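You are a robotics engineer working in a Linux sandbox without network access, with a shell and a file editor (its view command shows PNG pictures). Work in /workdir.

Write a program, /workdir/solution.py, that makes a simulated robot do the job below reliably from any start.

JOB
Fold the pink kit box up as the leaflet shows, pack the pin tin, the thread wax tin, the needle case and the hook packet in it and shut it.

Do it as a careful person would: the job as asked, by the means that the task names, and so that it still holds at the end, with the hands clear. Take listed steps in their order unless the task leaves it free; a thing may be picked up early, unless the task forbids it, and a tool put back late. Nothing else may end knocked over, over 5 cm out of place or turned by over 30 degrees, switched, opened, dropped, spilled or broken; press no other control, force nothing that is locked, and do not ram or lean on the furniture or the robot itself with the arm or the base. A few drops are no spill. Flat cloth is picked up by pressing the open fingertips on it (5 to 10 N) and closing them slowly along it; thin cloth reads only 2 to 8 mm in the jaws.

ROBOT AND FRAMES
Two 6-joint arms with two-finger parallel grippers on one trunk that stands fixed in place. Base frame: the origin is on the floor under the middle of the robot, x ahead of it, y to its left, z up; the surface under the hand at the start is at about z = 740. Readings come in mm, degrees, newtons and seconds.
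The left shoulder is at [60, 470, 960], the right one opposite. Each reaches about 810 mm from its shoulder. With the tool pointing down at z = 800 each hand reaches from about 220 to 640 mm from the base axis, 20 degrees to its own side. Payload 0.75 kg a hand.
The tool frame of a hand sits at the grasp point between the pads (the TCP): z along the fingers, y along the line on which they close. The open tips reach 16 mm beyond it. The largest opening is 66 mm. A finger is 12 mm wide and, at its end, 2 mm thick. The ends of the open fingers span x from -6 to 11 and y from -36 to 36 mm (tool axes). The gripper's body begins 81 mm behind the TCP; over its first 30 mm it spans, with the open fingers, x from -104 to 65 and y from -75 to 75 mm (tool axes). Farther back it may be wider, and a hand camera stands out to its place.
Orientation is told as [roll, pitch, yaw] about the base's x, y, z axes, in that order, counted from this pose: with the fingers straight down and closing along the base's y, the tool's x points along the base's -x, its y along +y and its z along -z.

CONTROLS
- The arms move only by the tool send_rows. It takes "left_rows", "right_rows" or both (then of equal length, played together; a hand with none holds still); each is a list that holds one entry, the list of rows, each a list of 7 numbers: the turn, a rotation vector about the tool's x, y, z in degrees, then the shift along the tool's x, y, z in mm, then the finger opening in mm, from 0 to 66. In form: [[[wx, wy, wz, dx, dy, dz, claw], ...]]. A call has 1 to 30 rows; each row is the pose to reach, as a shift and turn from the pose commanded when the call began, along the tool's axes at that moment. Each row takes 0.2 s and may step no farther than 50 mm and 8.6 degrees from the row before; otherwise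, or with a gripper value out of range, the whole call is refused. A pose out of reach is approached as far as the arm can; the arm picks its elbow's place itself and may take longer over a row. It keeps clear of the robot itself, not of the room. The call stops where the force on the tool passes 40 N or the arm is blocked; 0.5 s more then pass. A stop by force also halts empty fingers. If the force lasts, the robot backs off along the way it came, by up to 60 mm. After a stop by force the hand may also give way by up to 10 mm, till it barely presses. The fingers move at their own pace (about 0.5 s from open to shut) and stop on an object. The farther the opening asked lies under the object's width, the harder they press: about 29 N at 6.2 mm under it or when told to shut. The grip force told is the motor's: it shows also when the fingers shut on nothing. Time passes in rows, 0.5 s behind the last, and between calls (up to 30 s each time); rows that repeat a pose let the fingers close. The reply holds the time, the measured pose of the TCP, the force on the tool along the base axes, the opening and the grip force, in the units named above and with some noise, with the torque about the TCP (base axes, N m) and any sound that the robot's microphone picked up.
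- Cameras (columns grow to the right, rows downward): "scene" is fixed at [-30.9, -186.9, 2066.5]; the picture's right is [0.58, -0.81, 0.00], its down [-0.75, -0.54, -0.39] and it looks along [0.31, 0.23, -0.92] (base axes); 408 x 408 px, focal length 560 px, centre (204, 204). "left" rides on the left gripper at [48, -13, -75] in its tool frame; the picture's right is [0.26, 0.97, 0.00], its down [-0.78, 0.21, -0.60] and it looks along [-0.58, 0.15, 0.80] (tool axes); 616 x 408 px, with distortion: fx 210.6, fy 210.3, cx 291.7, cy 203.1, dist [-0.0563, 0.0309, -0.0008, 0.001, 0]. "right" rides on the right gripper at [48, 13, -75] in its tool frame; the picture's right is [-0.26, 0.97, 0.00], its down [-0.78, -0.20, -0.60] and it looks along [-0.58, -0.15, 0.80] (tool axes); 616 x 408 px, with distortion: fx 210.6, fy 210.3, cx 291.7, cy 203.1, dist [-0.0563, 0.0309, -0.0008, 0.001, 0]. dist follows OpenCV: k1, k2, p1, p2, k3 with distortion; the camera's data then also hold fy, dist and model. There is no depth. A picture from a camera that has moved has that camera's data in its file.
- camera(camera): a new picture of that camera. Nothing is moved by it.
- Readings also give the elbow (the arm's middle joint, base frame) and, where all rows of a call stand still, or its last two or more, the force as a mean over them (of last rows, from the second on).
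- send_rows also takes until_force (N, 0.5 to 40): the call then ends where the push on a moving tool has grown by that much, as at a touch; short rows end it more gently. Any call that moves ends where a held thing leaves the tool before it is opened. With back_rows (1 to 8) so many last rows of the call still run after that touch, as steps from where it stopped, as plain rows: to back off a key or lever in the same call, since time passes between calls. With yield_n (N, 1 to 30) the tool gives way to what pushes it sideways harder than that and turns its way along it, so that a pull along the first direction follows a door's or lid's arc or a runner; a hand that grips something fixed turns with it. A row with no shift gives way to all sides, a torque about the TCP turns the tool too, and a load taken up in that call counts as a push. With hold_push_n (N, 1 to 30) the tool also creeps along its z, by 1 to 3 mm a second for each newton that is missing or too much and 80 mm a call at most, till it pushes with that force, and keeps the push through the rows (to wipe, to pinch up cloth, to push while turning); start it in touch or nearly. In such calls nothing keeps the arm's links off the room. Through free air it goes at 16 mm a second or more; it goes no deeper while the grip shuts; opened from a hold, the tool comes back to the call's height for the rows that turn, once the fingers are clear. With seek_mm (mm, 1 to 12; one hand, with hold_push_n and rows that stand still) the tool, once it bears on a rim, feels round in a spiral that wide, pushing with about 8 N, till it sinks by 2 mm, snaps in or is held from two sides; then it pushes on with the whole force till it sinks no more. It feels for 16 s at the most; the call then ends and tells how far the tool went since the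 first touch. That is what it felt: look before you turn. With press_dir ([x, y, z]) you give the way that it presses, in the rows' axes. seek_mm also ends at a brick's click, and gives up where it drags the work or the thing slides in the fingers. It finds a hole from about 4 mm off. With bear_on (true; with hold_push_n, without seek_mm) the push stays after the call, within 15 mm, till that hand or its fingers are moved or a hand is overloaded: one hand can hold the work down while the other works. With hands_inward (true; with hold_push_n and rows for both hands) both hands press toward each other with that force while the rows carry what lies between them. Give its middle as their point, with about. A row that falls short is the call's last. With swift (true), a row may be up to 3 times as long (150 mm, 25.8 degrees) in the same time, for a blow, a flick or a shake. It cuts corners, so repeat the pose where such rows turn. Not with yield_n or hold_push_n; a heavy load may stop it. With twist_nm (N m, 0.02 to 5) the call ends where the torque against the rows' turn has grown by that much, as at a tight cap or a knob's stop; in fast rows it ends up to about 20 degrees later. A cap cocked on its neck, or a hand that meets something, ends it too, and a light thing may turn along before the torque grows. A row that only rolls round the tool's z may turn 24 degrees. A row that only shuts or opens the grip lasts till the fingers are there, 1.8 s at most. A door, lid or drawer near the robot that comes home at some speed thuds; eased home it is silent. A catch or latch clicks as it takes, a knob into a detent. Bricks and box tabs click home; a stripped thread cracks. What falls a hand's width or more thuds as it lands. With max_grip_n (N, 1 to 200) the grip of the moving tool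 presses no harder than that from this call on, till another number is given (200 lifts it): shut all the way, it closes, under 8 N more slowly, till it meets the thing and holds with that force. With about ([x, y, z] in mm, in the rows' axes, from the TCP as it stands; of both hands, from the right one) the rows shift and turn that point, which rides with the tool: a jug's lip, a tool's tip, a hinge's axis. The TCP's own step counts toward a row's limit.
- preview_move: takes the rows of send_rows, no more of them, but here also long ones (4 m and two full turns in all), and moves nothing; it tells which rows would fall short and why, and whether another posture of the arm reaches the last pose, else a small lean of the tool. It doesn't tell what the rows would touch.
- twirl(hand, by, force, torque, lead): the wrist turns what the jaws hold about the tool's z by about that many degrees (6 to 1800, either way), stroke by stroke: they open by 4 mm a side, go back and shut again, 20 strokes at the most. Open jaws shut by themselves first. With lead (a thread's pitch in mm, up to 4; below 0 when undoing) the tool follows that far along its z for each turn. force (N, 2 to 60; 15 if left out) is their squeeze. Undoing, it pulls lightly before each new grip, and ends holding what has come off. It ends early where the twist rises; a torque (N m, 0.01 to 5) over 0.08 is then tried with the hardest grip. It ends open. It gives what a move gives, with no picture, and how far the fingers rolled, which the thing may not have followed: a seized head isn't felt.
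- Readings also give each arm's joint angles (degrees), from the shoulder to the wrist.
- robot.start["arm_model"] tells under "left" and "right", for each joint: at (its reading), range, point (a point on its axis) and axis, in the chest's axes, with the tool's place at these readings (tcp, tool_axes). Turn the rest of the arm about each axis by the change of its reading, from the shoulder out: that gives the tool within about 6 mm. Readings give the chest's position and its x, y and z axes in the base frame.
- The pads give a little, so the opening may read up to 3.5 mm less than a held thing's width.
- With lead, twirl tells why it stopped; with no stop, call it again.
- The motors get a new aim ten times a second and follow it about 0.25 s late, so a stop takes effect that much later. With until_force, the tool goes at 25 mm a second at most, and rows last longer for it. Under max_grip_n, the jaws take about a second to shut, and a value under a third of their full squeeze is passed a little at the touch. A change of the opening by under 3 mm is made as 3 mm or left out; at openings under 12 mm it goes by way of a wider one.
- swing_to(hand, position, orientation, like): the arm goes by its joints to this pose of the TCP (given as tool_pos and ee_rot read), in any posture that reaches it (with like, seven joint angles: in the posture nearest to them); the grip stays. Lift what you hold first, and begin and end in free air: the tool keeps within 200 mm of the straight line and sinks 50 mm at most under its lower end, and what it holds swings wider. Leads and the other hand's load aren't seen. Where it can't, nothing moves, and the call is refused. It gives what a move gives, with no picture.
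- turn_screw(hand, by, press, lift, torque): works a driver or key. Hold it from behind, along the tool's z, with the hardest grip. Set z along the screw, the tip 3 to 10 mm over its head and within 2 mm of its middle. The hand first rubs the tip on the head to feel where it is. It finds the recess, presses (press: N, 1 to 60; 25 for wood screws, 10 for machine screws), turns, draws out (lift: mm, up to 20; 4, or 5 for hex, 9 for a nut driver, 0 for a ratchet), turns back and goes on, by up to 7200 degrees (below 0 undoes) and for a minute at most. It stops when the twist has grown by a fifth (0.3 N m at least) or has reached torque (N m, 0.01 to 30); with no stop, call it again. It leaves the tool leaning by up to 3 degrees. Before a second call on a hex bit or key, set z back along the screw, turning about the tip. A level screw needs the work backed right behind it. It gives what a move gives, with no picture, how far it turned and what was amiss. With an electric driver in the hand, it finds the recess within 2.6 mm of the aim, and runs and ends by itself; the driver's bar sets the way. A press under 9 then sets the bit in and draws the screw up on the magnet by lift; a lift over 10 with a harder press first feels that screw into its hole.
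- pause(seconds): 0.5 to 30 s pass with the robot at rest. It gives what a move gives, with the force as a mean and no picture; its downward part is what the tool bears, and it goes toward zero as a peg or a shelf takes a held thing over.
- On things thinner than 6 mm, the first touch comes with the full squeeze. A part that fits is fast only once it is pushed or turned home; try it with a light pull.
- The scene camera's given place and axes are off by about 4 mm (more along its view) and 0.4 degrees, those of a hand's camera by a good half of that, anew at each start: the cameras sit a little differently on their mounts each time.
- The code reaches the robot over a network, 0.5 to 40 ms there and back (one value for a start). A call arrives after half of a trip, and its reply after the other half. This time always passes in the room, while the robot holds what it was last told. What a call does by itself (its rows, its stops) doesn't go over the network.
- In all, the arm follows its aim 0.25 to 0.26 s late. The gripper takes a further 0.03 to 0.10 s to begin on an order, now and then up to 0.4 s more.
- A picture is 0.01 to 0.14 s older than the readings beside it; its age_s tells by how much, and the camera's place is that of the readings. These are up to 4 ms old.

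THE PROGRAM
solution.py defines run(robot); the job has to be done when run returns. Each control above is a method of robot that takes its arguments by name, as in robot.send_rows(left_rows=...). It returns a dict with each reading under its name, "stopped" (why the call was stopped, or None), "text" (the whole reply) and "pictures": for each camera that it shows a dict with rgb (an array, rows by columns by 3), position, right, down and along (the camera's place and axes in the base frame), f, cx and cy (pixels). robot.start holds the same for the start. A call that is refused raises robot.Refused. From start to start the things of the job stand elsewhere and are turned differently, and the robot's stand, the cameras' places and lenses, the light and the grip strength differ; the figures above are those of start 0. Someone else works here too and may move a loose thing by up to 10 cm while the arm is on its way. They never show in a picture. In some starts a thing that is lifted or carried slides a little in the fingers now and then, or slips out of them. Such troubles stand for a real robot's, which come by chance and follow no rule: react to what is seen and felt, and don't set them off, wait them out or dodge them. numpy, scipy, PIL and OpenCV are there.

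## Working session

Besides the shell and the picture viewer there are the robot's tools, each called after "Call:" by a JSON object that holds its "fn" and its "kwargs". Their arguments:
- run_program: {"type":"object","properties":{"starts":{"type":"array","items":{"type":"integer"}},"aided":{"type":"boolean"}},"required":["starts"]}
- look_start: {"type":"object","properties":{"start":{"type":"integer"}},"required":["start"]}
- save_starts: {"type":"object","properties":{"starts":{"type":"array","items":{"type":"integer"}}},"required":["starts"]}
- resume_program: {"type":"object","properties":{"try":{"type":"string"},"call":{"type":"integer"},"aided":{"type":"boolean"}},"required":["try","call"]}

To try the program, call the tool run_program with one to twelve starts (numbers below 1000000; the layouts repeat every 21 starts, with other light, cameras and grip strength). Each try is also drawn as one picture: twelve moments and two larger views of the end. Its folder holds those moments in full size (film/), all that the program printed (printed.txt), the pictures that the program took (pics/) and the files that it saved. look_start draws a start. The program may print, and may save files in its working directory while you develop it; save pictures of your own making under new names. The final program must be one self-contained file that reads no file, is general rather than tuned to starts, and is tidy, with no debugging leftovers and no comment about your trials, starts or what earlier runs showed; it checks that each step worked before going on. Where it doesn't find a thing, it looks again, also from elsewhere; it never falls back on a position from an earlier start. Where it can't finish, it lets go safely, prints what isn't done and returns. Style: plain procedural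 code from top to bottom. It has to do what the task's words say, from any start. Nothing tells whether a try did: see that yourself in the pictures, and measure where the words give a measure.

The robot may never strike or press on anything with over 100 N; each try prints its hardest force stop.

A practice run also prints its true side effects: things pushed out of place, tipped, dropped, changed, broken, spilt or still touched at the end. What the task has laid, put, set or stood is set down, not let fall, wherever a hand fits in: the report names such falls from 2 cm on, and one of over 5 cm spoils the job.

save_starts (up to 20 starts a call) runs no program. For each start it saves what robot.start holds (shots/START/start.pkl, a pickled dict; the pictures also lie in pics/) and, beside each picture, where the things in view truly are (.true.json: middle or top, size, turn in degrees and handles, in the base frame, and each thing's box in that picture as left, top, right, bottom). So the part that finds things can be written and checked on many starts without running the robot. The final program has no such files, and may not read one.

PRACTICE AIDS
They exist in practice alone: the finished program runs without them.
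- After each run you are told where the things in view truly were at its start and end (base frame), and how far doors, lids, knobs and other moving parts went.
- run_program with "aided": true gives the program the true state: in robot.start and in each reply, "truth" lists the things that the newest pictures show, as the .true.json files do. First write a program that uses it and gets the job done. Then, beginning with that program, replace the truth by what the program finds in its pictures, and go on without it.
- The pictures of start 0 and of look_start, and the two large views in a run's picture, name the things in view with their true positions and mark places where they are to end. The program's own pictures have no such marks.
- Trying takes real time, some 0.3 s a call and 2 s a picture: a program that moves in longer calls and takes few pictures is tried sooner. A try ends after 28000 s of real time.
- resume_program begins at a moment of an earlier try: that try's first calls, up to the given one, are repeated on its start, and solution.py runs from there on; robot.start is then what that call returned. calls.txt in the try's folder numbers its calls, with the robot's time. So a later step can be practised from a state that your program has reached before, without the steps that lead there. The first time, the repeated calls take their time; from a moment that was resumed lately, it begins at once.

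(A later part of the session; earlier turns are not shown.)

Call:
{"fn": "run_program", "kwargs": {"starts": [42,45,46,48,49,50,51,52,53,55,56,57], "aided": true}}

```text
start 42: the program ran to its end; ended at 592 s after 312 calls; force stops 5, the hardest at 43 N; side effects: none; picture: runs/079_start42/film.png
truly, at the start (base frame, mm): pink kit box middle [385.0, -101.0, 741.0], turned 22.0 degrees; pin tin middle [511.0, 339.0, 757.0], turned -87.0 degrees; pink kit box inside top [384.0, -99.0, 743.0], turned 22.0 degrees; thread wax tin middle [516.0, 259.0, 757.0], turned -87.0 degrees; needle case middle [439.0, 295.0, 757.0], turned -83.0 degrees; hook packet middle [366.0, 290.0, 757.0], turned -92.0 degrees; pink kit box back wall middle [349.0, -12.0, 741.0], turned to -0.0 degrees (shut 90.0, open 0.0); pink kit box left back ear middle [237.0, -58.0, 741.0], turned to 0.0 degrees (shut 90.0, open 0.0); pink kit box left side middle [273.0, -146.0, 741.0], turned to 0.0 degrees (shut 90.0, open 0.0); pink kit box lid middle [315.0, 72.0, 741.0], turned to 0.0 degrees (shut 90.0, open 0.0); pink kit box right back ear middle [460.0, 33.0, 741.0], turned to 0.0 degrees (shut 90.0, open 0.0); pink kit box right side middle [497.0, -55.0, 741.0], turned to 0.0 degrees (shut 90.0, open 0.0); pink kit box front wall middle [421.0, -189.0, 741.0], turned to -0.0 degrees (shut 90.0, open 0.0); pink kit box left lid wing middle [211.0, 33.0, 741.0], turned to 0.0 degrees (shut 90.0, open 0.0); notions board middle [444.0, 295.0, 744.0], turned -87.0 degrees; pink kit box right lid wing middle [415.0, 116.0, 741.0], turned to 0.0 degrees (shut 90.0, open 0.0)
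truly, at the end (base frame, mm): pink kit box middle [389.0, -131.0, 742.0], turned -25.0 degrees; pin tin middle [511.0, 339.0, 757.0], turned -87.0 degrees; pink kit box inside top [390.0, -130.0, 743.0], turned -25.0 degrees; thread wax tin middle [516.0, 259.0, 757.0], turned -87.0 degrees; needle case middle [439.0, 295.0, 757.0], turned -83.0 degrees; hook packet middle [366.0, 290.0, 757.0], turned -92.0 degrees; pink kit box inner wall middle [327.0, -268.0, 742.0], turned to -0.0 degrees (shut 90.0, open 0.0); pink kit box wall top middle [338.0, -243.0, 742.0], turned to -0.0 degrees (shut 90.0, open 0.0); pink kit box left front ear middle [294.0, -167.0, 770.0], turned to 81.8 degrees (shut 90.0, open 0.0); pink kit box front wall middle [349.0, -218.0, 742.0], turned to 0.0 degrees (shut 90.0, open 0.0); pink kit box right front ear middle [425.0, -227.0, 771.0], turned to 81.6 degrees (shut 90.0, open 0.0); notions board middle [444.0, 295.0, 744.0], turned -87.0 degrees; pink kit box left side middle [298.0, -89.0, 765.0], turned to 80.6 degrees (shut 90.0, open 0.0); pink kit box right side middle [481.0, -173.0, 765.0], turned to 79.2 degrees (shut 90.0, open 0.0); pink kit box left lid wing middle [368.0, 87.0, 742.0], turned to 0.1 degrees (shut 90.0, open 0.0); pink kit box left back ear middle [351.0, -37.0, 770.0], turned to 87.7 degrees (shut 90.0, open 0.0)
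truly, parts that move: pink kit box back wall turns from 90 (shut) to 0 (open) degrees: -0 at the start, -0.6 to 1.7 on the way, -0 at the end; pink kit box left back ear turns from 90 (shut) to 0 (open) degrees: 0 at the start, -14.7 to 152.1 on the way, 87.7 at the end; pink kit box left side turns from 90 (shut) to 0 (open) degrees: 0 at the start, 0 to 141.6 on the way, 80.6 at the end; pink kit box lid turns from 90 (shut) to 0 (open) degrees: 0 at the start, 0 to 0.8 on the way, -0 at the end; pink kit box right back ear turns from 90 (shut) to 0 (open) degrees: 0 at the start, -5.5 to 143.3 on the way, 82.8 at the end; pink kit box right side turns from 90 (shut) to 0 (open) degrees: 0 at the start, 0 to 137.2 on the way, 79.2 at the end; pink kit box front wall turns from 90 (shut) to 0 (open) degrees: -0 at the start, -0 to 0.4 on the way, 0 at the end; pink kit box left lid wing turns from 90 (shut) to 0 (open) degrees: 0 at the start, 0 to 0.1 on the way, 0.1 at the end
Stopped: stopped in row 3 (right hand): the force on the tool passed its limit at 43 N (the readings are from after the stop); the commanded pose is now the measured one. Not done: raise the front wall; bend the wall top over; click the inner wall down; press the inner wall home; fold the back wall up; fold the lid's flap in; fold the lid's left wing in; fold the lid's right wing in; set the tray down; press the inner wall home; pack the pin tin; pack the thread wax tin; pack the needle case; pack the hook packet; shut the lid.

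start 45: the program ran to its end; ended at 1026 s after 537 calls; force stops 1, the hardest at 40 N; side effects: none; picture: runs/079_start45/film.png
truly, at the start (base frame, mm): pink kit box middle [457.0, -120.0, 741.0], turned -1.0 degrees; pin tin middle [508.0, 326.0, 757.0], turned -84.0 degrees; pink kit box inside top [457.0, -118.0, 743.0], turned -1.0 degrees; thread wax tin middle [516.0, 247.0, 757.0], turned -84.0 degrees; needle case middle [437.0, 279.0, 757.0], turned -80.0 degrees; hook packet middle [365.0, 271.0, 757.0], turned -89.0 degrees; pink kit box left back ear middle [338.0, -23.0, 741.0], turned to 0.0 degrees (shut 90.0, open 0.0); pink kit box left side middle [337.0, -118.0, 741.0], turned to 0.0 degrees (shut 90.0, open 0.0); pink kit box back wall middle [459.0, -24.0, 741.0], turned to -0.0 degrees (shut 90.0, open 0.0); pink kit box left lid wing middle [350.0, 71.0, 741.0], turned to 0.0 degrees (shut 90.0, open 0.0); pink kit box left front ear middle [336.0, -215.0, 741.0], turned to -0.0 degrees (shut 90.0, open 0.0); pink kit box lid middle [460.0, 67.0, 741.0], turned to 0.0 degrees (shut 90.0, open 0.0); pink kit box front wall middle [456.0, -215.0, 741.0], turned to -0.0 degrees (shut 90.0, open 0.0); pink kit box wall top middle [456.0, -243.0, 741.0], turned to -0.0 degrees (shut 90.0, open 0.0); pink kit box right back ear middle [579.0, -26.0, 741.0], turned to 0.0 degrees (shut 90.0, open 0.0); pink kit box inner wall middle [455.0, -270.0, 741.0], turned to 0.0 degrees (shut 90.0, open 0.0)
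truly, at the end (base frame, mm): pink kit box inside top [372.0, 34.0, 743.0], turned -121.0 degrees; notions board middle [442.0, 279.0, 744.0], turned -84.0 degrees; pink kit box wall top middle [311.0, 70.0, 790.0], turned to 88.7 degrees (shut 90.0, open 0.0); pink kit box left side middle [419.0, 117.0, 766.0], turned to 91.6 degrees (shut 90.0, open 0.0); pink kit box front wall middle [309.0, 72.0, 766.0], turned to 89.4 degrees (shut 90.0, open 0.0); pink kit box inner wall middle [315.0, 68.0, 766.0], turned to 90.4 degrees (shut 90.0, open 0.0); pink kit box lid flap middle [318.0, 66.0, 763.0], turned to 86.0 degrees (shut 90.0, open 0.0); pink kit box right side middle [321.0, -48.0, 766.0], turned to 89.6 degrees (shut 90.0, open 0.0); pink kit box right lid wing middle [327.0, -46.0, 768.0], turned to 92.1 degrees (shut 90.0, open 0.0); pink kit box lid middle [375.0, 32.0, 786.0], turned to 93.9 degrees (shut 90.0, open 0.0)
truly, parts that move: pink kit box left back ear turns from 90 (shut) to 0 (open) degrees: 0 at the start, -16.4 to 152.1 on the way, 87.9 at the end; pink kit box left side turns from 90 (shut) to 0 (open) degrees: 0 at the start, 0 to 142.1 on the way, 91.6 at the end; pink kit box back wall turns from 90 (shut) to 0 (open) degrees: -0 at the start, -1.1 to 91.1 on the way, 88.9 at the end; pink kit box left lid wing turns from 90 (shut) to 0 (open) degrees: 0 at the start, 0 to 162.6 on the way, 94.6 at the end; pink kit box left front ear turns from 90 (shut) to 0 (open) degrees: -0 at the start, -16.4 to 141.8 on the way, 89.6 at the end; pink kit box lid turns from 90 (shut) to 0 (open) degrees: 0 at the start, -0.4 to 93.9 on the way, 93.9 at the end; pink kit box front wall turns from 90 (shut) to 0 (open) degrees: -0 at the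 start, -0.1 to 90.7 on the way, 89.4 at the end; pink kit box wall top turns from 90 (shut) to 0 (open) degrees: -0 at the start, -0 to 90.4 on the way, 88.7 at the end
The box is folded, packed and shut.

start 46: the program ran to its end; ended at 475 s after 235 calls; force stops 0; side effects: none; picture: runs/079_start46/film.png
truly, at the start (base frame, mm): pink kit box middle [392.0, -108.0, 741.0], turned -177.0 degrees; pin tin middle [544.0, 319.0, 757.0], turned -87.0 degrees; pink kit box inside top [392.0, -109.0, 743.0], turned -177.0 degrees; thread wax tin middle [548.0, 239.0, 757.0], turned -87.0 degrees; needle case middle [471.0, 275.0, 757.0], turned -83.0 degrees; hook packet middle [398.0, 271.0, 757.0], turned -92.0 degrees; pink kit box front wall middle [386.0, -12.0, 741.0], turned to -0.0 degrees (shut 90.0, open 0.0); pink kit box wall top middle [385.0, 15.0, 741.0], turned to -0.0 degrees (shut 90.0, open 0.0); pink kit box inner wall middle [383.0, 42.0, 741.0], turned to -0.0 degrees (shut 90.0, open 0.0); pink kit box right front ear middle [266.0, -17.0, 741.0], turned to -0.0 degrees (shut 90.0, open 0.0); pink kit box right side middle [271.0, -115.0, 741.0], turned to 0.0 degrees (shut 90.0, open 0.0); pink kit box left front ear middle [507.0, -4.0, 741.0], turned to -0.0 degrees (shut 90.0, open 0.0); pink kit box back wall middle [397.0, -203.0, 741.0], turned to -0.0 degrees (shut 90.0, open 0.0); pink kit box left side middle [512.0, -101.0, 741.0], turned to 0.0 degrees (shut 90.0, open 0.0); pink kit box right back ear middle [277.0, -210.0, 741.0], turned to 0.0 degrees (shut 90.0, open 0.0); notions board middle [476.0, 275.0, 744.0], turned -87.0 degrees
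truly, at the end (base frame, mm): pink kit box middle [353.0, -14.0, 742.0], turned -173.0 degrees; pin tin middle [544.0, 319.0, 757.0], turned -87.0 degrees; pink kit box inside top [353.0, -15.0, 743.0], turned -173.0 degrees; thread wax tin middle [548.0, 239.0, 757.0], turned -87.0 degrees; needle case middle [471.0, 275.0, 757.0], turned -83.0 degrees; hook packet middle [398.0, 271.0, 757.0], turned -92.0 degrees; pink kit box lid flap middle [384.0, -284.0, 742.0], turned to 0.0 degrees (shut 90.0, open 0.0); pink kit box right lid wing middle [265.0, -214.0, 742.0], turned to 0.1 degrees (shut 90.0, open 0.0); pink kit box lid middle [374.0, -199.0, 741.0], turned to 0.3 degrees (shut 90.0, open 0.0); notions board middle [476.0, 275.0, 744.0], turned -87.0 degrees; pink kit box right back ear middle [264.0, -120.0, 765.0], turned to -0.7 degrees (shut 90.0, open 0.0); pink kit box inner wall middle [336.0, 135.0, 742.0], turned to -0.0 degrees (shut 90.0, open 0.0); pink kit box wall top middle [339.0, 109.0, 742.0], turned to -0.0 degrees (shut 90.0, open 0.0); pink kit box back wall middle [364.0, -109.0, 742.0], turned to -0.3 degrees (shut 90.0, open 0.0); pink kit box right front ear middle [242.0, 71.0, 765.0], turned to -0.7 degrees (shut 90.0, open 0.0); pink kit box left lid wing middle [484.0, -189.0, 742.0], turned to 0.1 degrees (shut 90.0, open 0.0)
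truly, parts that move: pink kit box front wall turns from 90 (shut) to 0 (open) degrees: -0 at the start, -0 to 0.3 on the way, 0.3 at the end; pink kit box wall top turns from 90 (shut) to 0 (open) degrees: -0 at the start, -0 to -0 on the way, -0 at the end; pink kit box inner wall turns from 90 (shut) to 0 (open) degrees: -0 at the start, -0 to -0 on the way, -0 at the end; pink kit box right front ear turns from 90 (shut) to 0 (open) degrees: -0 at the start, -9.1 to -0 on the way, -0.7 at the end; pink kit box right side turns from 90 (shut) to 0 (open) degrees: 0 at the start, 0 to 138.9 on the way, 80.2 at the end; pink kit box left front ear turns from 90 (shut) to 0 (open) degrees: -0 at the start, -3.4 to 141 on the way, 81.2 at the end; pink kit box back wall turns from 90 (shut) to 0 (open) degrees: -0 at the start, -0.7 to 0.1 on the way, -0.3 at the end; pink kit box left side turns from 90 (shut) to 0 (open) degrees: 0 at the start, 0 to 136.1 on the way, 79.2 at the end
Stopped: the arm fell short. Not done: fold the right front ear in; fold the right back ear in; fold the left back ear in; raise the front wall; bend the wall top over; click the inner wall down; press the inner wall home; fold the back wall up; fold the lid's flap in; fold the lid's left wing in; fold the lid's right wing in; set the tray down; press the inner wall home; pack the pin tin; pack the thread wax tin; pack the needle case; pack the hook packet; shut the lid.

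start 48: the program ran to its end; ended at 1100 s after 549 calls; force stops 1, the hardest at 41 N; side effects: none; picture: runs/079_start48/film.png
truly, at the start (base frame, mm): pink kit box middle [346.0, -118.0, 741.0], turned 162.0 degrees; pin tin middle [533.0, 315.0, 757.0], turned -92.0 degrees; pink kit box inside top [346.0, -120.0, 743.0], turned 162.0 degrees; thread wax tin middle [531.0, 235.0, 757.0], turned -92.0 degrees; needle case middle [457.0, 277.0, 757.0], turned -88.0 degrees; hook packet middle [384.0, 279.0, 757.0], turned -97.0 degrees; notions board middle [462.0, 277.0, 744.0], turned -92.0 degrees; pink kit box right side middle [232.0, -80.0, 741.0], turned to -0.0 degrees (shut 90.0, open 0.0); pink kit box right front ear middle [262.0, 12.0, 741.0], turned to -0.0 degrees (shut 90.0, open 0.0); pink kit box front wall middle [376.0, -27.0, 741.0], turned to -0.0 degrees (shut 90.0, open 0.0); pink kit box wall top middle [385.0, -1.0, 741.0], turned to -0.0 degrees (shut 90.0, open 0.0); pink kit box inner wall middle [393.0, 24.0, 741.0], turned to -0.0 degrees (shut 90.0, open 0.0); pink kit box right back ear middle [202.0, -171.0, 741.0], turned to 0.0 degrees (shut 90.0, open 0.0); pink kit box back wall middle [316.0, -209.0, 741.0], turned to -0.0 degrees (shut 90.0, open 0.0); pink kit box left side middle [461.0, -156.0, 741.0], turned to 0.0 degrees (shut 90.0, open 0.0); pink kit box left front ear middle [491.0, -64.0, 741.0], turned to -0.0 degrees (shut 90.0, open 0.0)
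truly, at the end (base frame, mm): pink kit box middle [373.0, 33.0, 741.0], turned -121.0 degrees; pink kit box inside top [375.0, 33.0, 743.0], turned -121.0 degrees; notions board middle [462.0, 277.0, 744.0], turned -92.0 degrees; pink kit box wall top middle [315.0, 69.0, 789.0], turned to 91.3 degrees (shut 90.0, open 0.0); pink kit box left side middle [423.0, 115.0, 766.0], turned to 91.6 degrees (shut 90.0, open 0.0); pink kit box front wall middle [312.0, 71.0, 766.0], turned to 89.4 degrees (shut 90.0, open 0.0); pink kit box inner wall middle [318.0, 67.0, 766.0], turned to 87.9 degrees (shut 90.0, open 0.0); pink kit box lid flap middle [322.0, 65.0, 764.0], turned to 84.7 degrees (shut 90.0, open 0.0); pink kit box right side middle [323.0, -49.0, 766.0], turned to 91.5 degrees (shut 90.0, open 0.0); pink kit box lid middle [379.0, 30.0, 786.0], turned to 95.0 degrees (shut 90.0, open 0.0)
truly, parts that move: pink kit box right side turns from 90 (shut) to 0 (open) degrees: -0 at the start, -0 to 140.1 on the way, 91.5 at the end; pink kit box right front ear turns from 90 (shut) to 0 (open) degrees: -0 at the start, -11.7 to 141.2 on the way, 89.6 at the end; pink kit box front wall turns from 90 (shut) to 0 (open) degrees: -0 at the start, -2 to 90.7 on the way, 89.4 at the end; pink kit box wall top turns from 90 (shut) to 0 (open) degrees: -0 at the start, -0 to 92.4 on the way, 91.3 at the end; pink kit box inner wall turns from 90 (shut) to 0 (open) degrees: -0 at the start, -0 to 139.1 on the way, 87.9 at the end; pink kit box right back ear turns from 90 (shut) to 0 (open) degrees: 0 at the start, -11.7 to 152.8 on the way, 89.5 at the end; pink kit box back wall turns from 90 (shut) to 0 (open) degrees: -0 at the start, -1.4 to 91.3 on the way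, 87.6 at the end; pink kit box left side turns from 90 (shut) to 0 (open) degrees: 0 at the start, 0 to 137 on the way, 91.6 at the end
The box is folded, packed and shut.

start 49: the program ran to its end; ended at 1058 s after 535 calls; force stops 0; side effects: none; picture: runs/079_start49/film.png
truly, at the start (base frame, mm): pink kit box middle [377.0, -102.0, 741.0], turned 12.0 degrees; pin tin middle [528.0, 326.0, 757.0], turned -95.0 degrees; pink kit box inside top [377.0, -100.0, 743.0], turned 12.0 degrees; thread wax tin middle [520.0, 246.0, 757.0], turned -95.0 degrees; needle case middle [449.0, 293.0, 757.0], turned -91.0 degrees; hook packet middle [377.0, 299.0, 757.0], turned -100.0 degrees; pink kit box back wall middle [357.0, -8.0, 741.0], turned to -0.0 degrees (shut 90.0, open 0.0); pink kit box left back ear middle [239.0, -34.0, 741.0], turned to 0.0 degrees (shut 90.0, open 0.0); pink kit box left side middle [259.0, -128.0, 741.0], turned to 0.0 degrees (shut 90.0, open 0.0); pink kit box lid middle [338.0, 80.0, 741.0], turned to 0.0 degrees (shut 90.0, open 0.0); pink kit box right back ear middle [475.0, 17.0, 741.0], turned to 0.0 degrees (shut 90.0, open 0.0); pink kit box right side middle [495.0, -76.0, 741.0], turned to 0.0 degrees (shut 90.0, open 0.0); pink kit box front wall middle [397.0, -196.0, 741.0], turned to -0.0 degrees (shut 90.0, open 0.0); notions board middle [454.0, 292.0, 744.0], turned -95.0 degrees; pink kit box left lid wing middle [229.0, 60.0, 741.0], turned to 0.0 degrees (shut 90.0, open 0.0); pink kit box wall top middle [403.0, -222.0, 741.0], turned to -0.0 degrees (shut 90.0, open 0.0)
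truly, at the end (base frame, mm): pink kit box middle [371.0, 37.0, 741.0], turned -120.0 degrees; pin tin middle [366.0, 76.0, 752.0], turned -126.0 degrees; pink kit box inside top [372.0, 36.0, 743.0], turned -120.0 degrees; thread wax tin middle [331.0, 21.0, 752.0], turned -126.0 degrees; notions board middle [454.0, 292.0, 744.0], turned -95.0 degrees; pink kit box wall top middle [312.0, 71.0, 790.0], turned to 87.8 degrees (shut 90.0, open 0.0); pink kit box left side middle [419.0, 120.0, 766.0], turned to 91.6 degrees (shut 90.0, open 0.0); pink kit box front wall middle [309.0, 73.0, 766.0], turned to 89.4 degrees (shut 90.0, open 0.0); pink kit box inner wall middle [315.0, 69.0, 766.0], turned to 91.4 degrees (shut 90.0, open 0.0); pink kit box lid flap middle [319.0, 67.0, 763.0], turned to 84.4 degrees (shut 90.0, open 0.0); pink kit box right side middle [323.0, -46.0, 766.0], turned to 91.2 degrees (shut 90.0, open 0.0); pink kit box lid middle [377.0, 33.0, 786.0], turned to 95.3 degrees (shut 90.0, open 0.0)
truly, parts that move: pink kit box back wall turns from 90 (shut) to 0 (open) degrees: -0 at the start, -1 to 91.2 on the way, 87.6 at the end; pink kit box left back ear turns from 90 (shut) to 0 (open) degrees: 0 at the start, -18.5 to 153 on the way, 87.9 at the end; pink kit box left side turns from 90 (shut) to 0 (open) degrees: 0 at the start, 0 to 142.9 on the way, 91.6 at the end; pink kit box lid turns from 90 (shut) to 0 (open) degrees: 0 at the start, -0.2 to 95.3 on the way, 95.3 at the end; pink kit box right back ear turns from 90 (shut) to 0 (open) degrees: 0 at the start, -3.6 to 150 on the way, 89.5 at the end; pink kit box right side turns from 90 (shut) to 0 (open) degrees: 0 at the start, 0 to 136.3 on the way, 91.2 at the end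; pink kit box front wall turns from 90 (shut) to 0 (open) degrees: -0 at the start, -0.1 to 90.7 on the way, 89.4 at the end; pink kit box left lid wing turns from 90 (shut) to 0 (open) degrees: 0 at the start, 0 to 162.3 on the way, 94.1 at the end
The box is folded, packed and shut.

start 50: the program ran to its end; ended at 1056 s after 562 calls; force stops 0; side effects: none; picture: runs/079_start50/film.png
truly, at the start (base frame, mm): pink kit box middle [436.0, -94.0, 741.0], turned -12.0 degrees; pin tin middle [511.0, 331.0, 757.0], turned -89.0 degrees; pink kit box inside top [437.0, -92.0, 743.0], turned -12.0 degrees; thread wax tin middle [513.0, 251.0, 757.0], turned -89.0 degrees; needle case middle [437.0, 289.0, 757.0], turned -85.0 degrees; hook packet middle [364.0, 287.0, 757.0], turned -94.0 degrees; pink kit box left side middle [318.0, -70.0, 741.0], turned to 0.0 degrees (shut 90.0, open 0.0); pink kit box left back ear middle [338.0, 23.0, 741.0], turned to 0.0 degrees (shut 90.0, open 0.0); pink kit box left front ear middle [299.0, -165.0, 741.0], turned to -0.0 degrees (shut 90.0, open 0.0); pink kit box left lid wing middle [367.0, 113.0, 741.0], turned to 0.0 degrees (shut 90.0, open 0.0); pink kit box back wall middle [456.0, 0.0, 741.0], turned to -0.0 degrees (shut 90.0, open 0.0); notions board middle [442.0, 289.0, 744.0], turned -89.0 degrees; pink kit box front wall middle [417.0, -188.0, 741.0], turned to -0.0 degrees (shut 90.0, open 0.0); pink kit box lid middle [474.0, 88.0, 741.0], turned to 0.0 degrees (shut 90.0, open 0.0); pink kit box wall top middle [412.0, -215.0, 741.0], turned to -0.0 degrees (shut 90.0, open 0.0); pink kit box inner wall middle [406.0, -241.0, 741.0], turned to 0.0 degrees (shut 90.0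, open 0.0)
truly, at the end (base frame, mm): pink kit box middle [367.0, 34.0, 741.0], turned -122.0 degrees; pin tin middle [364.0, 74.0, 752.0], turned -120.0 degrees; pink kit box inside top [369.0, 33.0, 743.0], turned -122.0 degrees; thread wax tin middle [327.0, 21.0, 752.0], turned -120.0 degrees; notions board middle [442.0, 289.0, 744.0], turned -89.0 degrees; pink kit box wall top middle [309.0, 70.0, 790.0], turned to 89.1 degrees (shut 90.0, open 0.0); pink kit box left side middle [418.0, 115.0, 766.0], turned to 91.6 degrees (shut 90.0, open 0.0); pink kit box front wall middle [306.0, 72.0, 766.0], turned to 89.4 degrees (shut 90.0, open 0.0); pink kit box inner wall middle [312.0, 68.0, 766.0], turned to 90.1 degrees (shut 90.0, open 0.0); pink kit box lid flap middle [316.0, 66.0, 767.0], turned to 85.8 degrees (shut 90.0, open 0.0); pink kit box right side middle [316.0, -48.0, 766.0], turned to 89.9 degrees (shut 90.0, open 0.0); pink kit box right lid wing middle [323.0, -46.0, 770.0], turned to 92.9 degrees (shut 90.0, open 0.0); pink kit box lid middle [373.0, 30.0, 788.0], turned to 93.9 degrees (shut 90.0, open 0.0)
truly, parts that move: pink kit box left side turns from 90 (shut) to 0 (open) degrees: 0 at the start, 0 to 140.2 on the way, 91.6 at the end; pink kit box left back ear turns from 90 (shut) to 0 (open) degrees: 0 at the start, -11.9 to 152.3 on the way, 87.9 at the end; pink kit box left front ear turns from 90 (shut) to 0 (open) degrees: -0 at the start, -11.9 to 141.1 on the way, 89.6 at the end; pink kit box left lid wing turns from 90 (shut) to 0 (open) degrees: 0 at the start, 0 to 163 on the way, 94.5 at the end; pink kit box back wall turns from 90 (shut) to 0 (open) degrees: -0 at the start, -1.1 to 90.8 on the way, 87.5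 at the end; pink kit box front wall turns from 90 (shut) to 0 (open) degrees: -0 at the start, -0.1 to 90.7 on the way, 89.4 at the end; pink kit box lid turns from 90 (shut) to 0 (open) degrees: 0 at the start, -0.1 to 93.9 on the way, 93.9 at the end; pink kit box wall top turns from 90 (shut) to 0 (open) degrees: -0 at the start, -0 to 90.5 on the way, 89.1 at the end
The box is folded, packed and shut.

start 51: the program ran to its end; ended at 1018 s after 516 calls; force stops 0; side effects: none; picture: runs/079_start51/film.png
truly, at the start (base frame, mm): pink kit box middle [448.0, -71.0, 741.0], turned 0.0 degrees; pin tin middle [528.0, 374.0, 757.0], turned -88.0 degrees; pink kit box inside top [448.0, -69.0, 743.0], turned 0.0 degrees; thread wax tin middle [532.0, 294.0, 757.0], turned -88.0 degrees; needle case middle [455.0, 331.0, 757.0], turned -84.0 degrees; hook packet middle [382.0, 328.0, 757.0], turned -93.0 degrees; pink kit box left side middle [328.0, -71.0, 741.0], turned to 0.0 degrees (shut 90.0, open 0.0); pink kit box left back ear middle [328.0, 25.0, 741.0], turned to 0.0 degrees (shut 90.0, open 0.0); pink kit box back wall middle [449.0, 25.0, 741.0], turned to -0.0 degrees (shut 90.0, open 0.0); pink kit box left front ear middle [328.0, -168.0, 741.0], turned to -0.0 degrees (shut 90.0, open 0.0); notions board middle [460.0, 331.0, 744.0], turned -88.0 degrees; pink kit box front wall middle [448.0, -167.0, 741.0], turned to -0.0 degrees (shut 90.0, open 0.0); pink kit box left lid wing middle [339.0, 119.0, 741.0], turned to 0.0 degrees (shut 90.0, open 0.0); pink kit box lid middle [449.0, 115.0, 741.0], turned to 0.0 degrees (shut 90.0, open 0.0); pink kit box wall top middle [448.0, -194.0, 741.0], turned to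 -0.0 degrees (shut 90.0, open 0.0); pink kit box inner wall middle [448.0, -221.0, 741.0], turned to 0.0 degrees (shut 90.0, open 0.0)
truly, at the end (base frame, mm): pink kit box middle [376.0, 39.0, 741.0], turned -120.0 degrees; pink kit box inside top [377.0, 38.0, 743.0], turned -120.0 degrees; notions board middle [460.0, 331.0, 744.0], turned -88.0 degrees; pink kit box wall top middle [317.0, 73.0, 790.0], turned to 88.6 degrees (shut 90.0, open 0.0); pink kit box left side middle [424.0, 122.0, 766.0], turned to 91.6 degrees (shut 90.0, open 0.0); pink kit box front wall middle [314.0, 75.0, 766.0], turned to 89.4 degrees (shut 90.0, open 0.0); pink kit box inner wall middle [320.0, 71.0, 766.0], turned to 90.5 degrees (shut 90.0, open 0.0); pink kit box lid flap middle [324.0, 69.0, 768.0], turned to 86.3 degrees (shut 90.0, open 0.0); pink kit box right side middle [328.0, -45.0, 766.0], turned to 89.7 degrees (shut 90.0, open 0.0); pink kit box right lid wing middle [334.0, -42.0, 770.0], turned to 93.4 degrees (shut 90.0, open 0.0); pink kit box lid middle [382.0, 35.0, 789.0], turned to 93.4 degrees (shut 90.0, open 0.0)
truly, parts that move: pink kit box left side turns from 90 (shut) to 0 (open) degrees: 0 at the start, 0 to 142 on the way, 91.6 at the end; pink kit box left back ear turns from 90 (shut) to 0 (open) degrees: 0 at the start, -16.1 to 152.1 on the way, 87.9 at the end; pink kit box back wall turns from 90 (shut) to 0 (open) degrees: -0 at the start, -0.9 to 90.7 on the way, 87.4 at the end; pink kit box left front ear turns from 90 (shut) to 0 (open) degrees: -0 at the start, -16.1 to 142.1 on the way, 89.6 at the end; pink kit box front wall turns from 90 (shut) to 0 (open) degrees: -0 at the start, -0.1 to 90.7 on the way, 89.4 at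 the end; pink kit box left lid wing turns from 90 (shut) to 0 (open) degrees: 0 at the start, 0 to 161.6 on the way, 94.4 at the end; pink kit box lid turns from 90 (shut) to 0 (open) degrees: 0 at the start, -0.3 to 93.4 on the way, 93.4 at the end; pink kit box wall top turns from 90 (shut) to 0 (open) degrees: -0 at the start, -0 to 93.8 on the way, 88.6 at the end
The box is folded, packed and shut.

start 52: the program ran to its end; ended at 1055 s after 547 calls; force stops 0; side effects: none; picture: runs/079_start52/film.png
truly, at the start (base frame, mm): pink kit box middle [377.0, -125.0, 741.0], turned -6.0 degrees; pin tin middle [533.0, 330.0, 757.0], turned -84.0 degrees; pink kit box inside top [377.0, -123.0, 743.0], turned -6.0 degrees; thread wax tin middle [542.0, 251.0, 757.0], turned -84.0 degrees; needle case middle [463.0, 282.0, 757.0], turned -80.0 degrees; hook packet middle [391.0, 274.0, 757.0], turned -89.0 degrees; pink kit box left back ear middle [266.0, -18.0, 741.0], turned to 0.0 degrees (shut 90.0, open 0.0); pink kit box left side middle [257.0, -113.0, 741.0], turned to 0.0 degrees (shut 90.0, open 0.0); pink kit box back wall middle [386.0, -29.0, 741.0], turned to -0.0 degrees (shut 90.0, open 0.0); pink kit box left lid wing middle [286.0, 75.0, 741.0], turned to 0.0 degrees (shut 90.0, open 0.0); pink kit box lid middle [395.0, 61.0, 741.0], turned to 0.0 degrees (shut 90.0, open 0.0); pink kit box left front ear middle [247.0, -210.0, 741.0], turned to -0.0 degrees (shut 90.0, open 0.0); notions board middle [468.0, 283.0, 744.0], turned -84.0 degrees; pink kit box front wall middle [367.0, -220.0, 741.0], turned to -0.0 degrees (shut 90.0, open 0.0); pink kit box wall top middle [365.0, -247.0, 741.0], turned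 to -0.0 degrees (shut 90.0, open 0.0); pink kit box right back ear middle [506.0, -42.0, 741.0], turned to 0.0 degrees (shut 90.0, open 0.0)
truly, at the end (base frame, mm): pink kit box middle [363.0, 30.0, 741.0], turned -122.0 degrees; pin tin middle [358.0, 69.0, 752.0], turned -115.0 degrees; pink kit box inside top [365.0, 29.0, 743.0], turned -122.0 degrees; thread wax tin middle [323.0, 14.0, 752.0], turned -145.0 degrees; notions board middle [468.0, 283.0, 744.0], turned -84.0 degrees; pink kit box wall top middle [305.0, 67.0, 790.0], turned to 87.1 degrees (shut 90.0, open 0.0); pink kit box left side middle [414.0, 112.0, 766.0], turned to 91.6 degrees (shut 90.0, open 0.0); pink kit box front wall middle [302.0, 68.0, 766.0], turned to 89.4 degrees (shut 90.0, open 0.0); pink kit box inner wall middle [308.0, 65.0, 766.0], turned to 92.0 degrees (shut 90.0, open 0.0); pink kit box lid flap middle [312.0, 62.0, 768.0], turned to 86.2 degrees (shut 90.0, open 0.0); pink kit box right side middle [312.0, -52.0, 766.0], turned to 89.6 degrees (shut 90.0, open 0.0); pink kit box right lid wing middle [319.0, -49.0, 770.0], turned to 93.6 degrees (shut 90.0, open 0.0); pink kit box lid middle [369.0, 27.0, 788.0], turned to 93.5 degrees (shut 90.0, open 0.0)
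truly, parts that move: pink kit box left back ear turns from 90 (shut) to 0 (open) degrees: 0 at the start, -15.8 to 151.9 on the way, 87.9 at the end; pink kit box left side turns from 90 (shut) to 0 (open) degrees: 0 at the start, 0 to 141.9 on the way, 91.6 at the end; pink kit box back wall turns from 90 (shut) to 0 (open) degrees: -0 at the start, -1.7 to 90.6 on the way, 87.4 at the end; pink kit box left lid wing turns from 90 (shut) to 0 (open) degrees: 0 at the start, 0 to 162.6 on the way, 94.4 at the end; pink kit box lid turns from 90 (shut) to 0 (open) degrees: 0 at the start, -0.1 to 93.5 on the way, 93.5 at the end; pink kit box left front ear turns from 90 (shut) to 0 (open) degrees: -0 at the start, -15.9 to 142.4 on the way, 89.6 at the end; pink kit box front wall turns from 90 (shut) to 0 (open) degrees: -0 at the start, -0 to 90.7 on the way, 89.4 at the end; pink kit box wall top turns from 90 (shut) to 0 (open) degrees: -0 at the start, -0 to 89.4 on the way, 87.1 at the end
The box is folded, packed and shut.

start 53: the program ran to its end; ended at 1111 s after 577 calls; force stops 1, the hardest at 40 N; side effects: none; picture: runs/079_start53/film.png
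truly, at the start (base frame, mm): pink kit box middle [360.0, -65.0, 741.0], turned 30.0 degrees; pin tin middle [544.0, 311.0, 757.0], turned -94.0 degrees; pink kit box inside top [359.0, -63.0, 743.0], turned 30.0 degrees; thread wax tin middle [539.0, 232.0, 757.0], turned -94.0 degrees; needle case middle [467.0, 277.0, 757.0], turned -90.0 degrees; hook packet middle [394.0, 282.0, 757.0], turned -99.0 degrees; pink kit box front wall middle [409.0, -148.0, 741.0], turned to -0.0 degrees (shut 90.0, open 0.0); pink kit box back wall middle [312.0, 18.0, 741.0], turned to -0.0 degrees (shut 90.0, open 0.0); pink kit box left side middle [256.0, -126.0, 741.0], turned to 0.0 degrees (shut 90.0, open 0.0); pink kit box wall top middle [422.0, -171.0, 741.0], turned to -0.0 degrees (shut 90.0, open 0.0); pink kit box right side middle [464.0, -4.0, 741.0], turned to 0.0 degrees (shut 90.0, open 0.0); pink kit box left front ear middle [305.0, -210.0, 741.0], turned to -0.0 degrees (shut 90.0, open 0.0); pink kit box left back ear middle [208.0, -44.0, 741.0], turned to 0.0 degrees (shut 90.0, open 0.0); pink kit box inner wall middle [436.0, -194.0, 741.0], turned to -0.0 degrees (shut 90.0, open 0.0); pink kit box right front ear middle [513.0, -88.0, 741.0], turned to -0.0 degrees (shut 90.0, open 0.0); pink kit box right back ear middle [416.0, 78.0, 741.0], turned to 0.0 degrees (shut 90.0, open 0.0)
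truly, at the end (base frame, mm): pink kit box inside top [376.0, 33.0, 743.0], turned -120.0 degrees; notions board middle [472.0, 276.0, 744.0], turned -94.0 degrees; pink kit box wall top middle [315.0, 69.0, 790.0], turned to 89.0 degrees (shut 90.0, open 0.0); pink kit box left side middle [423.0, 117.0, 766.0], turned to 91.6 degrees (shut 90.0, open 0.0); pink kit box front wall middle [313.0, 70.0, 766.0], turned to 89.4 degrees (shut 90.0, open 0.0); pink kit box inner wall middle [319.0, 67.0, 766.0], turned to 90.1 degrees (shut 90.0, open 0.0); pink kit box lid flap middle [323.0, 65.0, 768.0], turned to 86.1 degrees (shut 90.0, open 0.0); pink kit box right side middle [326.0, -49.0, 766.0], turned to 89.5 degrees (shut 90.0, open 0.0); pink kit box right lid wing middle [333.0, -46.0, 770.0], turned to 93.9 degrees (shut 90.0, open 0.0); pink kit box lid middle [381.0, 31.0, 788.0], turned to 93.5 degrees (shut 90.0, open 0.0)
truly, parts that move: pink kit box front wall turns from 90 (shut) to 0 (open) degrees: -0 at the start, -0.1 to 90.7 on the way, 89.4 at the end; pink kit box back wall turns from 90 (shut) to 0 (open) degrees: -0 at the start, -0.9 to 90.7 on the way, 87.4 at the end; pink kit box left side turns from 90 (shut) to 0 (open) degrees: 0 at the start, 0 to 142.1 on the way, 91.6 at the end; pink kit box wall top turns from 90 (shut) to 0 (open) degrees: -0 at the start, -0.2 to 92.8 on the way, 89 at the end; pink kit box right side turns from 90 (shut) to 0 (open) degrees: 0 at the start, 0 to 137.8 on the way, 89.5 at the end; pink kit box left front ear turns from 90 (shut) to 0 (open) degrees: -0 at the start, -16.3 to 141.6 on the way, 89.6 at the end; pink kit box left back ear turns from 90 (shut) to 0 (open) degrees: 0 at the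 start, -16.3 to 152.1 on the way, 87.9 at the end; pink kit box inner wall turns from 90 (shut) to 0 (open) degrees: -0 at the start, -0 to 140.7 on the way, 90.1 at the end
The box is folded, packed and shut.

start 55: the program ran to its end; ended at 1171 s after 582 calls; force stops 3, the hardest at 41 N; side effects: none; picture: runs/079_start55/film.png
truly, at the start (base frame, mm): pink kit box middle [432.0, -75.0, 741.0], turned 12.0 degrees; pin tin middle [533.0, 375.0, 757.0], turned -85.0 degrees; pink kit box inside top [432.0, -73.0, 743.0], turned 12.0 degrees; thread wax tin middle [540.0, 296.0, 757.0], turned -85.0 degrees; needle case middle [462.0, 328.0, 757.0], turned -81.0 degrees; hook packet middle [389.0, 322.0, 757.0], turned -90.0 degrees; pink kit box left back ear middle [294.0, -7.0, 741.0], turned to 0.0 degrees (shut 90.0, open 0.0); pink kit box back wall middle [412.0, 19.0, 741.0], turned to -0.0 degrees (shut 90.0, open 0.0); pink kit box left side middle [314.0, -100.0, 741.0], turned to 0.0 degrees (shut 90.0, open 0.0); pink kit box left lid wing middle [285.0, 87.0, 741.0], turned to 0.0 degrees (shut 90.0, open 0.0); pink kit box lid middle [393.0, 108.0, 741.0], turned to 0.0 degrees (shut 90.0, open 0.0); pink kit box left front ear middle [335.0, -195.0, 741.0], turned to -0.0 degrees (shut 90.0, open 0.0); pink kit box front wall middle [452.0, -168.0, 741.0], turned to -0.0 degrees (shut 90.0, open 0.0); pink kit box right back ear middle [530.0, 44.0, 741.0], turned to 0.0 degrees (shut 90.0, open 0.0); notions board middle [467.0, 329.0, 744.0], turned -85.0 degrees; pink kit box wall top middle [458.0, -195.0, 741.0], turned to -0.0 degrees (shut 90.0, open 0.0)
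truly, at the end (base frame, mm): pink kit box middle [360.0, 32.0, 741.0], turned -121.0 degrees; pin tin middle [353.0, 73.0, 752.0], turned -115.0 degrees; pink kit box inside top [362.0, 31.0, 743.0], turned -121.0 degrees; thread wax tin middle [318.0, 18.0, 752.0], turned -115.0 degrees; notions board middle [467.0, 329.0, 744.0], turned -85.0 degrees; pink kit box wall top middle [302.0, 68.0, 790.0], turned to 87.7 degrees (shut 90.0, open 0.0); pink kit box left side middle [410.0, 114.0, 766.0], turned to 91.6 degrees (shut 90.0, open 0.0); pink kit box front wall middle [299.0, 70.0, 766.0], turned to 89.4 degrees (shut 90.0, open 0.0); pink kit box inner wall middle [305.0, 66.0, 766.0], turned to 91.4 degrees (shut 90.0, open 0.0); pink kit box lid flap middle [309.0, 64.0, 768.0], turned to 86.4 degrees (shut 90.0, open 0.0); pink kit box right side middle [310.0, -50.0, 766.0], turned to 90.6 degrees (shut 90.0, open 0.0); pink kit box right lid wing middle [317.0, -47.0, 771.0], turned to 95.2 degrees (shut 90.0, open 0.0); pink kit box lid middle [366.0, 29.0, 789.0], turned to 93.3 degrees (shut 90.0, open 0.0)
truly, parts that move: pink kit box left back ear turns from 90 (shut) to 0 (open) degrees: 0 at the start, -22.9 to 151.8 on the way, 87.9 at the end; pink kit box back wall turns from 90 (shut) to 0 (open) degrees: -0 at the start, -2 to 91.3 on the way, 87.4 at the end; pink kit box left side turns from 90 (shut) to 0 (open) degrees: 0 at the start, 0 to 144.4 on the way, 91.6 at the end; pink kit box left lid wing turns from 90 (shut) to 0 (open) degrees: 0 at the start, 0 to 169.2 on the way, 98.6 at the end; pink kit box lid turns from 90 (shut) to 0 (open) degrees: 0 at the start, -0.2 to 93.3 on the way, 93.3 at the end; pink kit box left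 front ear turns from 90 (shut) to 0 (open) degrees: -0 at the start, -22.9 to 141.5 on the way, 89.6 at the end; pink kit box front wall turns from 90 (shut) to 0 (open) degrees: -0 at the start, -0.1 to 90.7 on the way, 89.4 at the end; pink kit box right back ear turns from 90 (shut) to 0 (open) degrees: 0 at the start, -2 to 149.6 on the way, 89.5 at the end
The box is folded, packed and shut.

start 56: the program ran to its end; ended at 1140 s after 586 calls; force stops 0; side effects: none; picture: runs/079_start56/film.png
truly, at the start (base frame, mm): pink kit box middle [400.0, -66.0, 741.0], turned -165.0 degrees; pin tin middle [528.0, 294.0, 757.0], turned -94.0 degrees; pink kit box inside top [401.0, -67.0, 743.0], turned -165.0 degrees; thread wax tin middle [523.0, 214.0, 757.0], turned -94.0 degrees; needle case middle [451.0, 259.0, 757.0], turned -90.0 degrees; hook packet middle [378.0, 263.0, 757.0], turned -99.0 degrees; pink kit box right side middle [284.0, -97.0, 741.0], turned to 0.0 degrees (shut 90.0, open 0.0); pink kit box right front ear middle [259.0, -3.0, 741.0], turned to -0.0 degrees (shut 90.0, open 0.0); notions board middle [456.0, 258.0, 744.0], turned -94.0 degrees; pink kit box front wall middle [376.0, 27.0, 741.0], turned to -0.0 degrees (shut 90.0, open 0.0); pink kit box wall top middle [368.0, 53.0, 741.0], turned to -0.0 degrees (shut 90.0, open 0.0); pink kit box right back ear middle [309.0, -189.0, 741.0], turned to 0.0 degrees (shut 90.0, open 0.0); pink kit box inner wall middle [361.0, 79.0, 741.0], turned to -0.0 degrees (shut 90.0, open 0.0); pink kit box back wall middle [425.0, -158.0, 741.0], turned to -0.0 degrees (shut 90.0, open 0.0); pink kit box right lid wing middle [343.0, -277.0, 741.0], turned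 to 0.0 degrees (shut 90.0, open 0.0); pink kit box left side middle [517.0, -34.0, 741.0], turned to 0.0 degrees (shut 90.0, open 0.0)
truly, at the end (base frame, mm): pink kit box inside top [361.0, 39.0, 743.0], turned -121.0 degrees; notions board middle [456.0, 258.0, 744.0], turned -94.0 degrees; pink kit box wall top middle [301.0, 75.0, 790.0], turned to 87.3 degrees (shut 90.0, open 0.0); pink kit box left side middle [409.0, 123.0, 766.0], turned to 91.0 degrees (shut 90.0, open 0.0); pink kit box front wall middle [298.0, 77.0, 766.0], turned to 89.4 degrees (shut 90.0, open 0.0); pink kit box inner wall middle [304.0, 73.0, 766.0], turned to 91.8 degrees (shut 90.0, open 0.0); pink kit box lid flap middle [308.0, 71.0, 766.0], turned to 85.4 degrees (shut 90.0, open 0.0); pink kit box right side middle [311.0, -42.0, 766.0], turned to 91.6 degrees (shut 90.0, open 0.0); pink kit box right lid wing middle [318.0, -40.0, 769.0], turned to 94.5 degrees (shut 90.0, open 0.0); pink kit box lid middle [366.0, 37.0, 787.0], turned to 94.3 degrees (shut 90.0, open 0.0)
truly, parts that move: pink kit box right side turns from 90 (shut) to 0 (open) degrees: 0 at the start, 0 to 139.3 on the way, 91.6 at the end; pink kit box right front ear turns from 90 (shut) to 0 (open) degrees: -0 at the start, -9.9 to 141.9 on the way, 89.6 at the end; pink kit box front wall turns from 90 (shut) to 0 (open) degrees: -0 at the start, -2.7 to 90.8 on the way, 89.4 at the end; pink kit box wall top turns from 90 (shut) to 0 (open) degrees: -0 at the start, -0 to 89 on the way, 87.3 at the end; pink kit box right back ear turns from 90 (shut) to 0 (open) degrees: 0 at the start, -9.9 to 152.7 on the way, 89.5 at the end; pink kit box inner wall turns from 90 (shut) to 0 (open) degrees: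 -0 at the start, -0 to 136.3 on the way, 91.8 at the end; pink kit box back wall turns from 90 (shut) to 0 (open) degrees: -0 at the start, -0.6 to 91 on the way, 87.5 at the end; pink kit box right lid wing turns from 90 (shut) to 0 (open) degrees: 0 at the start, 0 to 162.3 on the way, 94.5 at the end
The box is folded, packed and shut.

start 57: the program ran to its end; ended at 1103 s after 585 calls; force stops 1, the hardest at 40 N; side effects: none; picture: runs/079_start57/film.png
truly, at the start (base frame, mm): pink kit box middle [354.0, -61.0, 741.0], turned 23.0 degrees; pin tin middle [535.0, 327.0, 757.0], turned -89.0 degrees; pink kit box inside top [354.0, -59.0, 743.0], turned 23.0 degrees; thread wax tin middle [536.0, 247.0, 757.0], turned -89.0 degrees; needle case middle [461.0, 286.0, 757.0], turned -85.0 degrees; hook packet middle [388.0, 285.0, 757.0], turned -94.0 degrees; notions board middle [466.0, 286.0, 744.0], turned -89.0 degrees; pink kit box back wall middle [317.0, 27.0, 741.0], turned to -0.0 degrees (shut 90.0, open 0.0); pink kit box right side middle [465.0, -13.0, 741.0], turned to 0.0 degrees (shut 90.0, open 0.0); pink kit box front wall middle [392.0, -149.0, 741.0], turned to -0.0 degrees (shut 90.0, open 0.0); pink kit box left side middle [243.0, -108.0, 741.0], turned to 0.0 degrees (shut 90.0, open 0.0); pink kit box right back ear middle [428.0, 74.0, 741.0], turned to 0.0 degrees (shut 90.0, open 0.0); pink kit box wall top middle [402.0, -174.0, 741.0], turned to -0.0 degrees (shut 90.0, open 0.0); pink kit box left back ear middle [206.0, -20.0, 741.0], turned to 0.0 degrees (shut 90.0, open 0.0); pink kit box lid middle [281.0, 111.0, 741.0], turned to -0.0 degrees (shut 90.0, open 0.0); pink kit box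 right front ear middle [503.0, -103.0, 741.0], turned to -0.0 degrees (shut 90.0, open 0.0)
truly, at the end (base frame, mm): pink kit box inside top [371.0, 35.0, 743.0], turned -122.0 degrees; notions board middle [474.0, 292.0, 744.0], turned -88.0 degrees; pink kit box wall top middle [312.0, 72.0, 790.0], turned to 90.5 degrees (shut 90.0, open 0.0); pink kit box left side middle [421.0, 117.0, 766.0], turned to 91.6 degrees (shut 90.0, open 0.0); pink kit box front wall middle [309.0, 74.0, 766.0], turned to 89.4 degrees (shut 90.0, open 0.0); pink kit box inner wall middle [315.0, 70.0, 766.0], turned to 88.7 degrees (shut 90.0, open 0.0); pink kit box lid flap middle [319.0, 68.0, 766.0], turned to 85.4 degrees (shut 90.0, open 0.0); pink kit box right side middle [319.0, -46.0, 766.0], turned to 89.6 degrees (shut 90.0, open 0.0); pink kit box right lid wing middle [326.0, -44.0, 769.0], turned to 93.0 degrees (shut 90.0, open 0.0); pink kit box lid middle [376.0, 32.0, 787.0], turned to 94.2 degrees (shut 90.0, open 0.0)
truly, parts that move: pink kit box back wall turns from 90 (shut) to 0 (open) degrees: -0 at the start, -1.1 to 90.7 on the way, 87.5 at the end; pink kit box right side turns from 90 (shut) to 0 (open) degrees: 0 at the start, 0 to 136.9 on the way, 89.6 at the end; pink kit box front wall turns from 90 (shut) to 0 (open) degrees: -0 at the start, -0.1 to 90.7 on the way, 89.4 at the end; pink kit box left side turns from 90 (shut) to 0 (open) degrees: 0 at the start, 0 to 141.4 on the way, 91.6 at the end; pink kit box right back ear turns from 90 (shut) to 0 (open) degrees: 0 at the start, -4.9 to 141.6 on the way, 89.4 at the end; pink kit box wall top turns from 90 (shut) to 0 (open) degrees: -0 at the start, -0 to 93.8 on the way, 90.5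 at the end; pink kit box left back ear turns from 90 (shut) to 0 (open) degrees: 0 at the start, -14.3 to 152.9 on the way, 87.9 at the end; pink kit box lid turns from 90 (shut) to 0 (open) degrees: -0 at the start, -0.4 to 94.2 on the way, 94.2 at the end
The box is folded, packed and shut.
```

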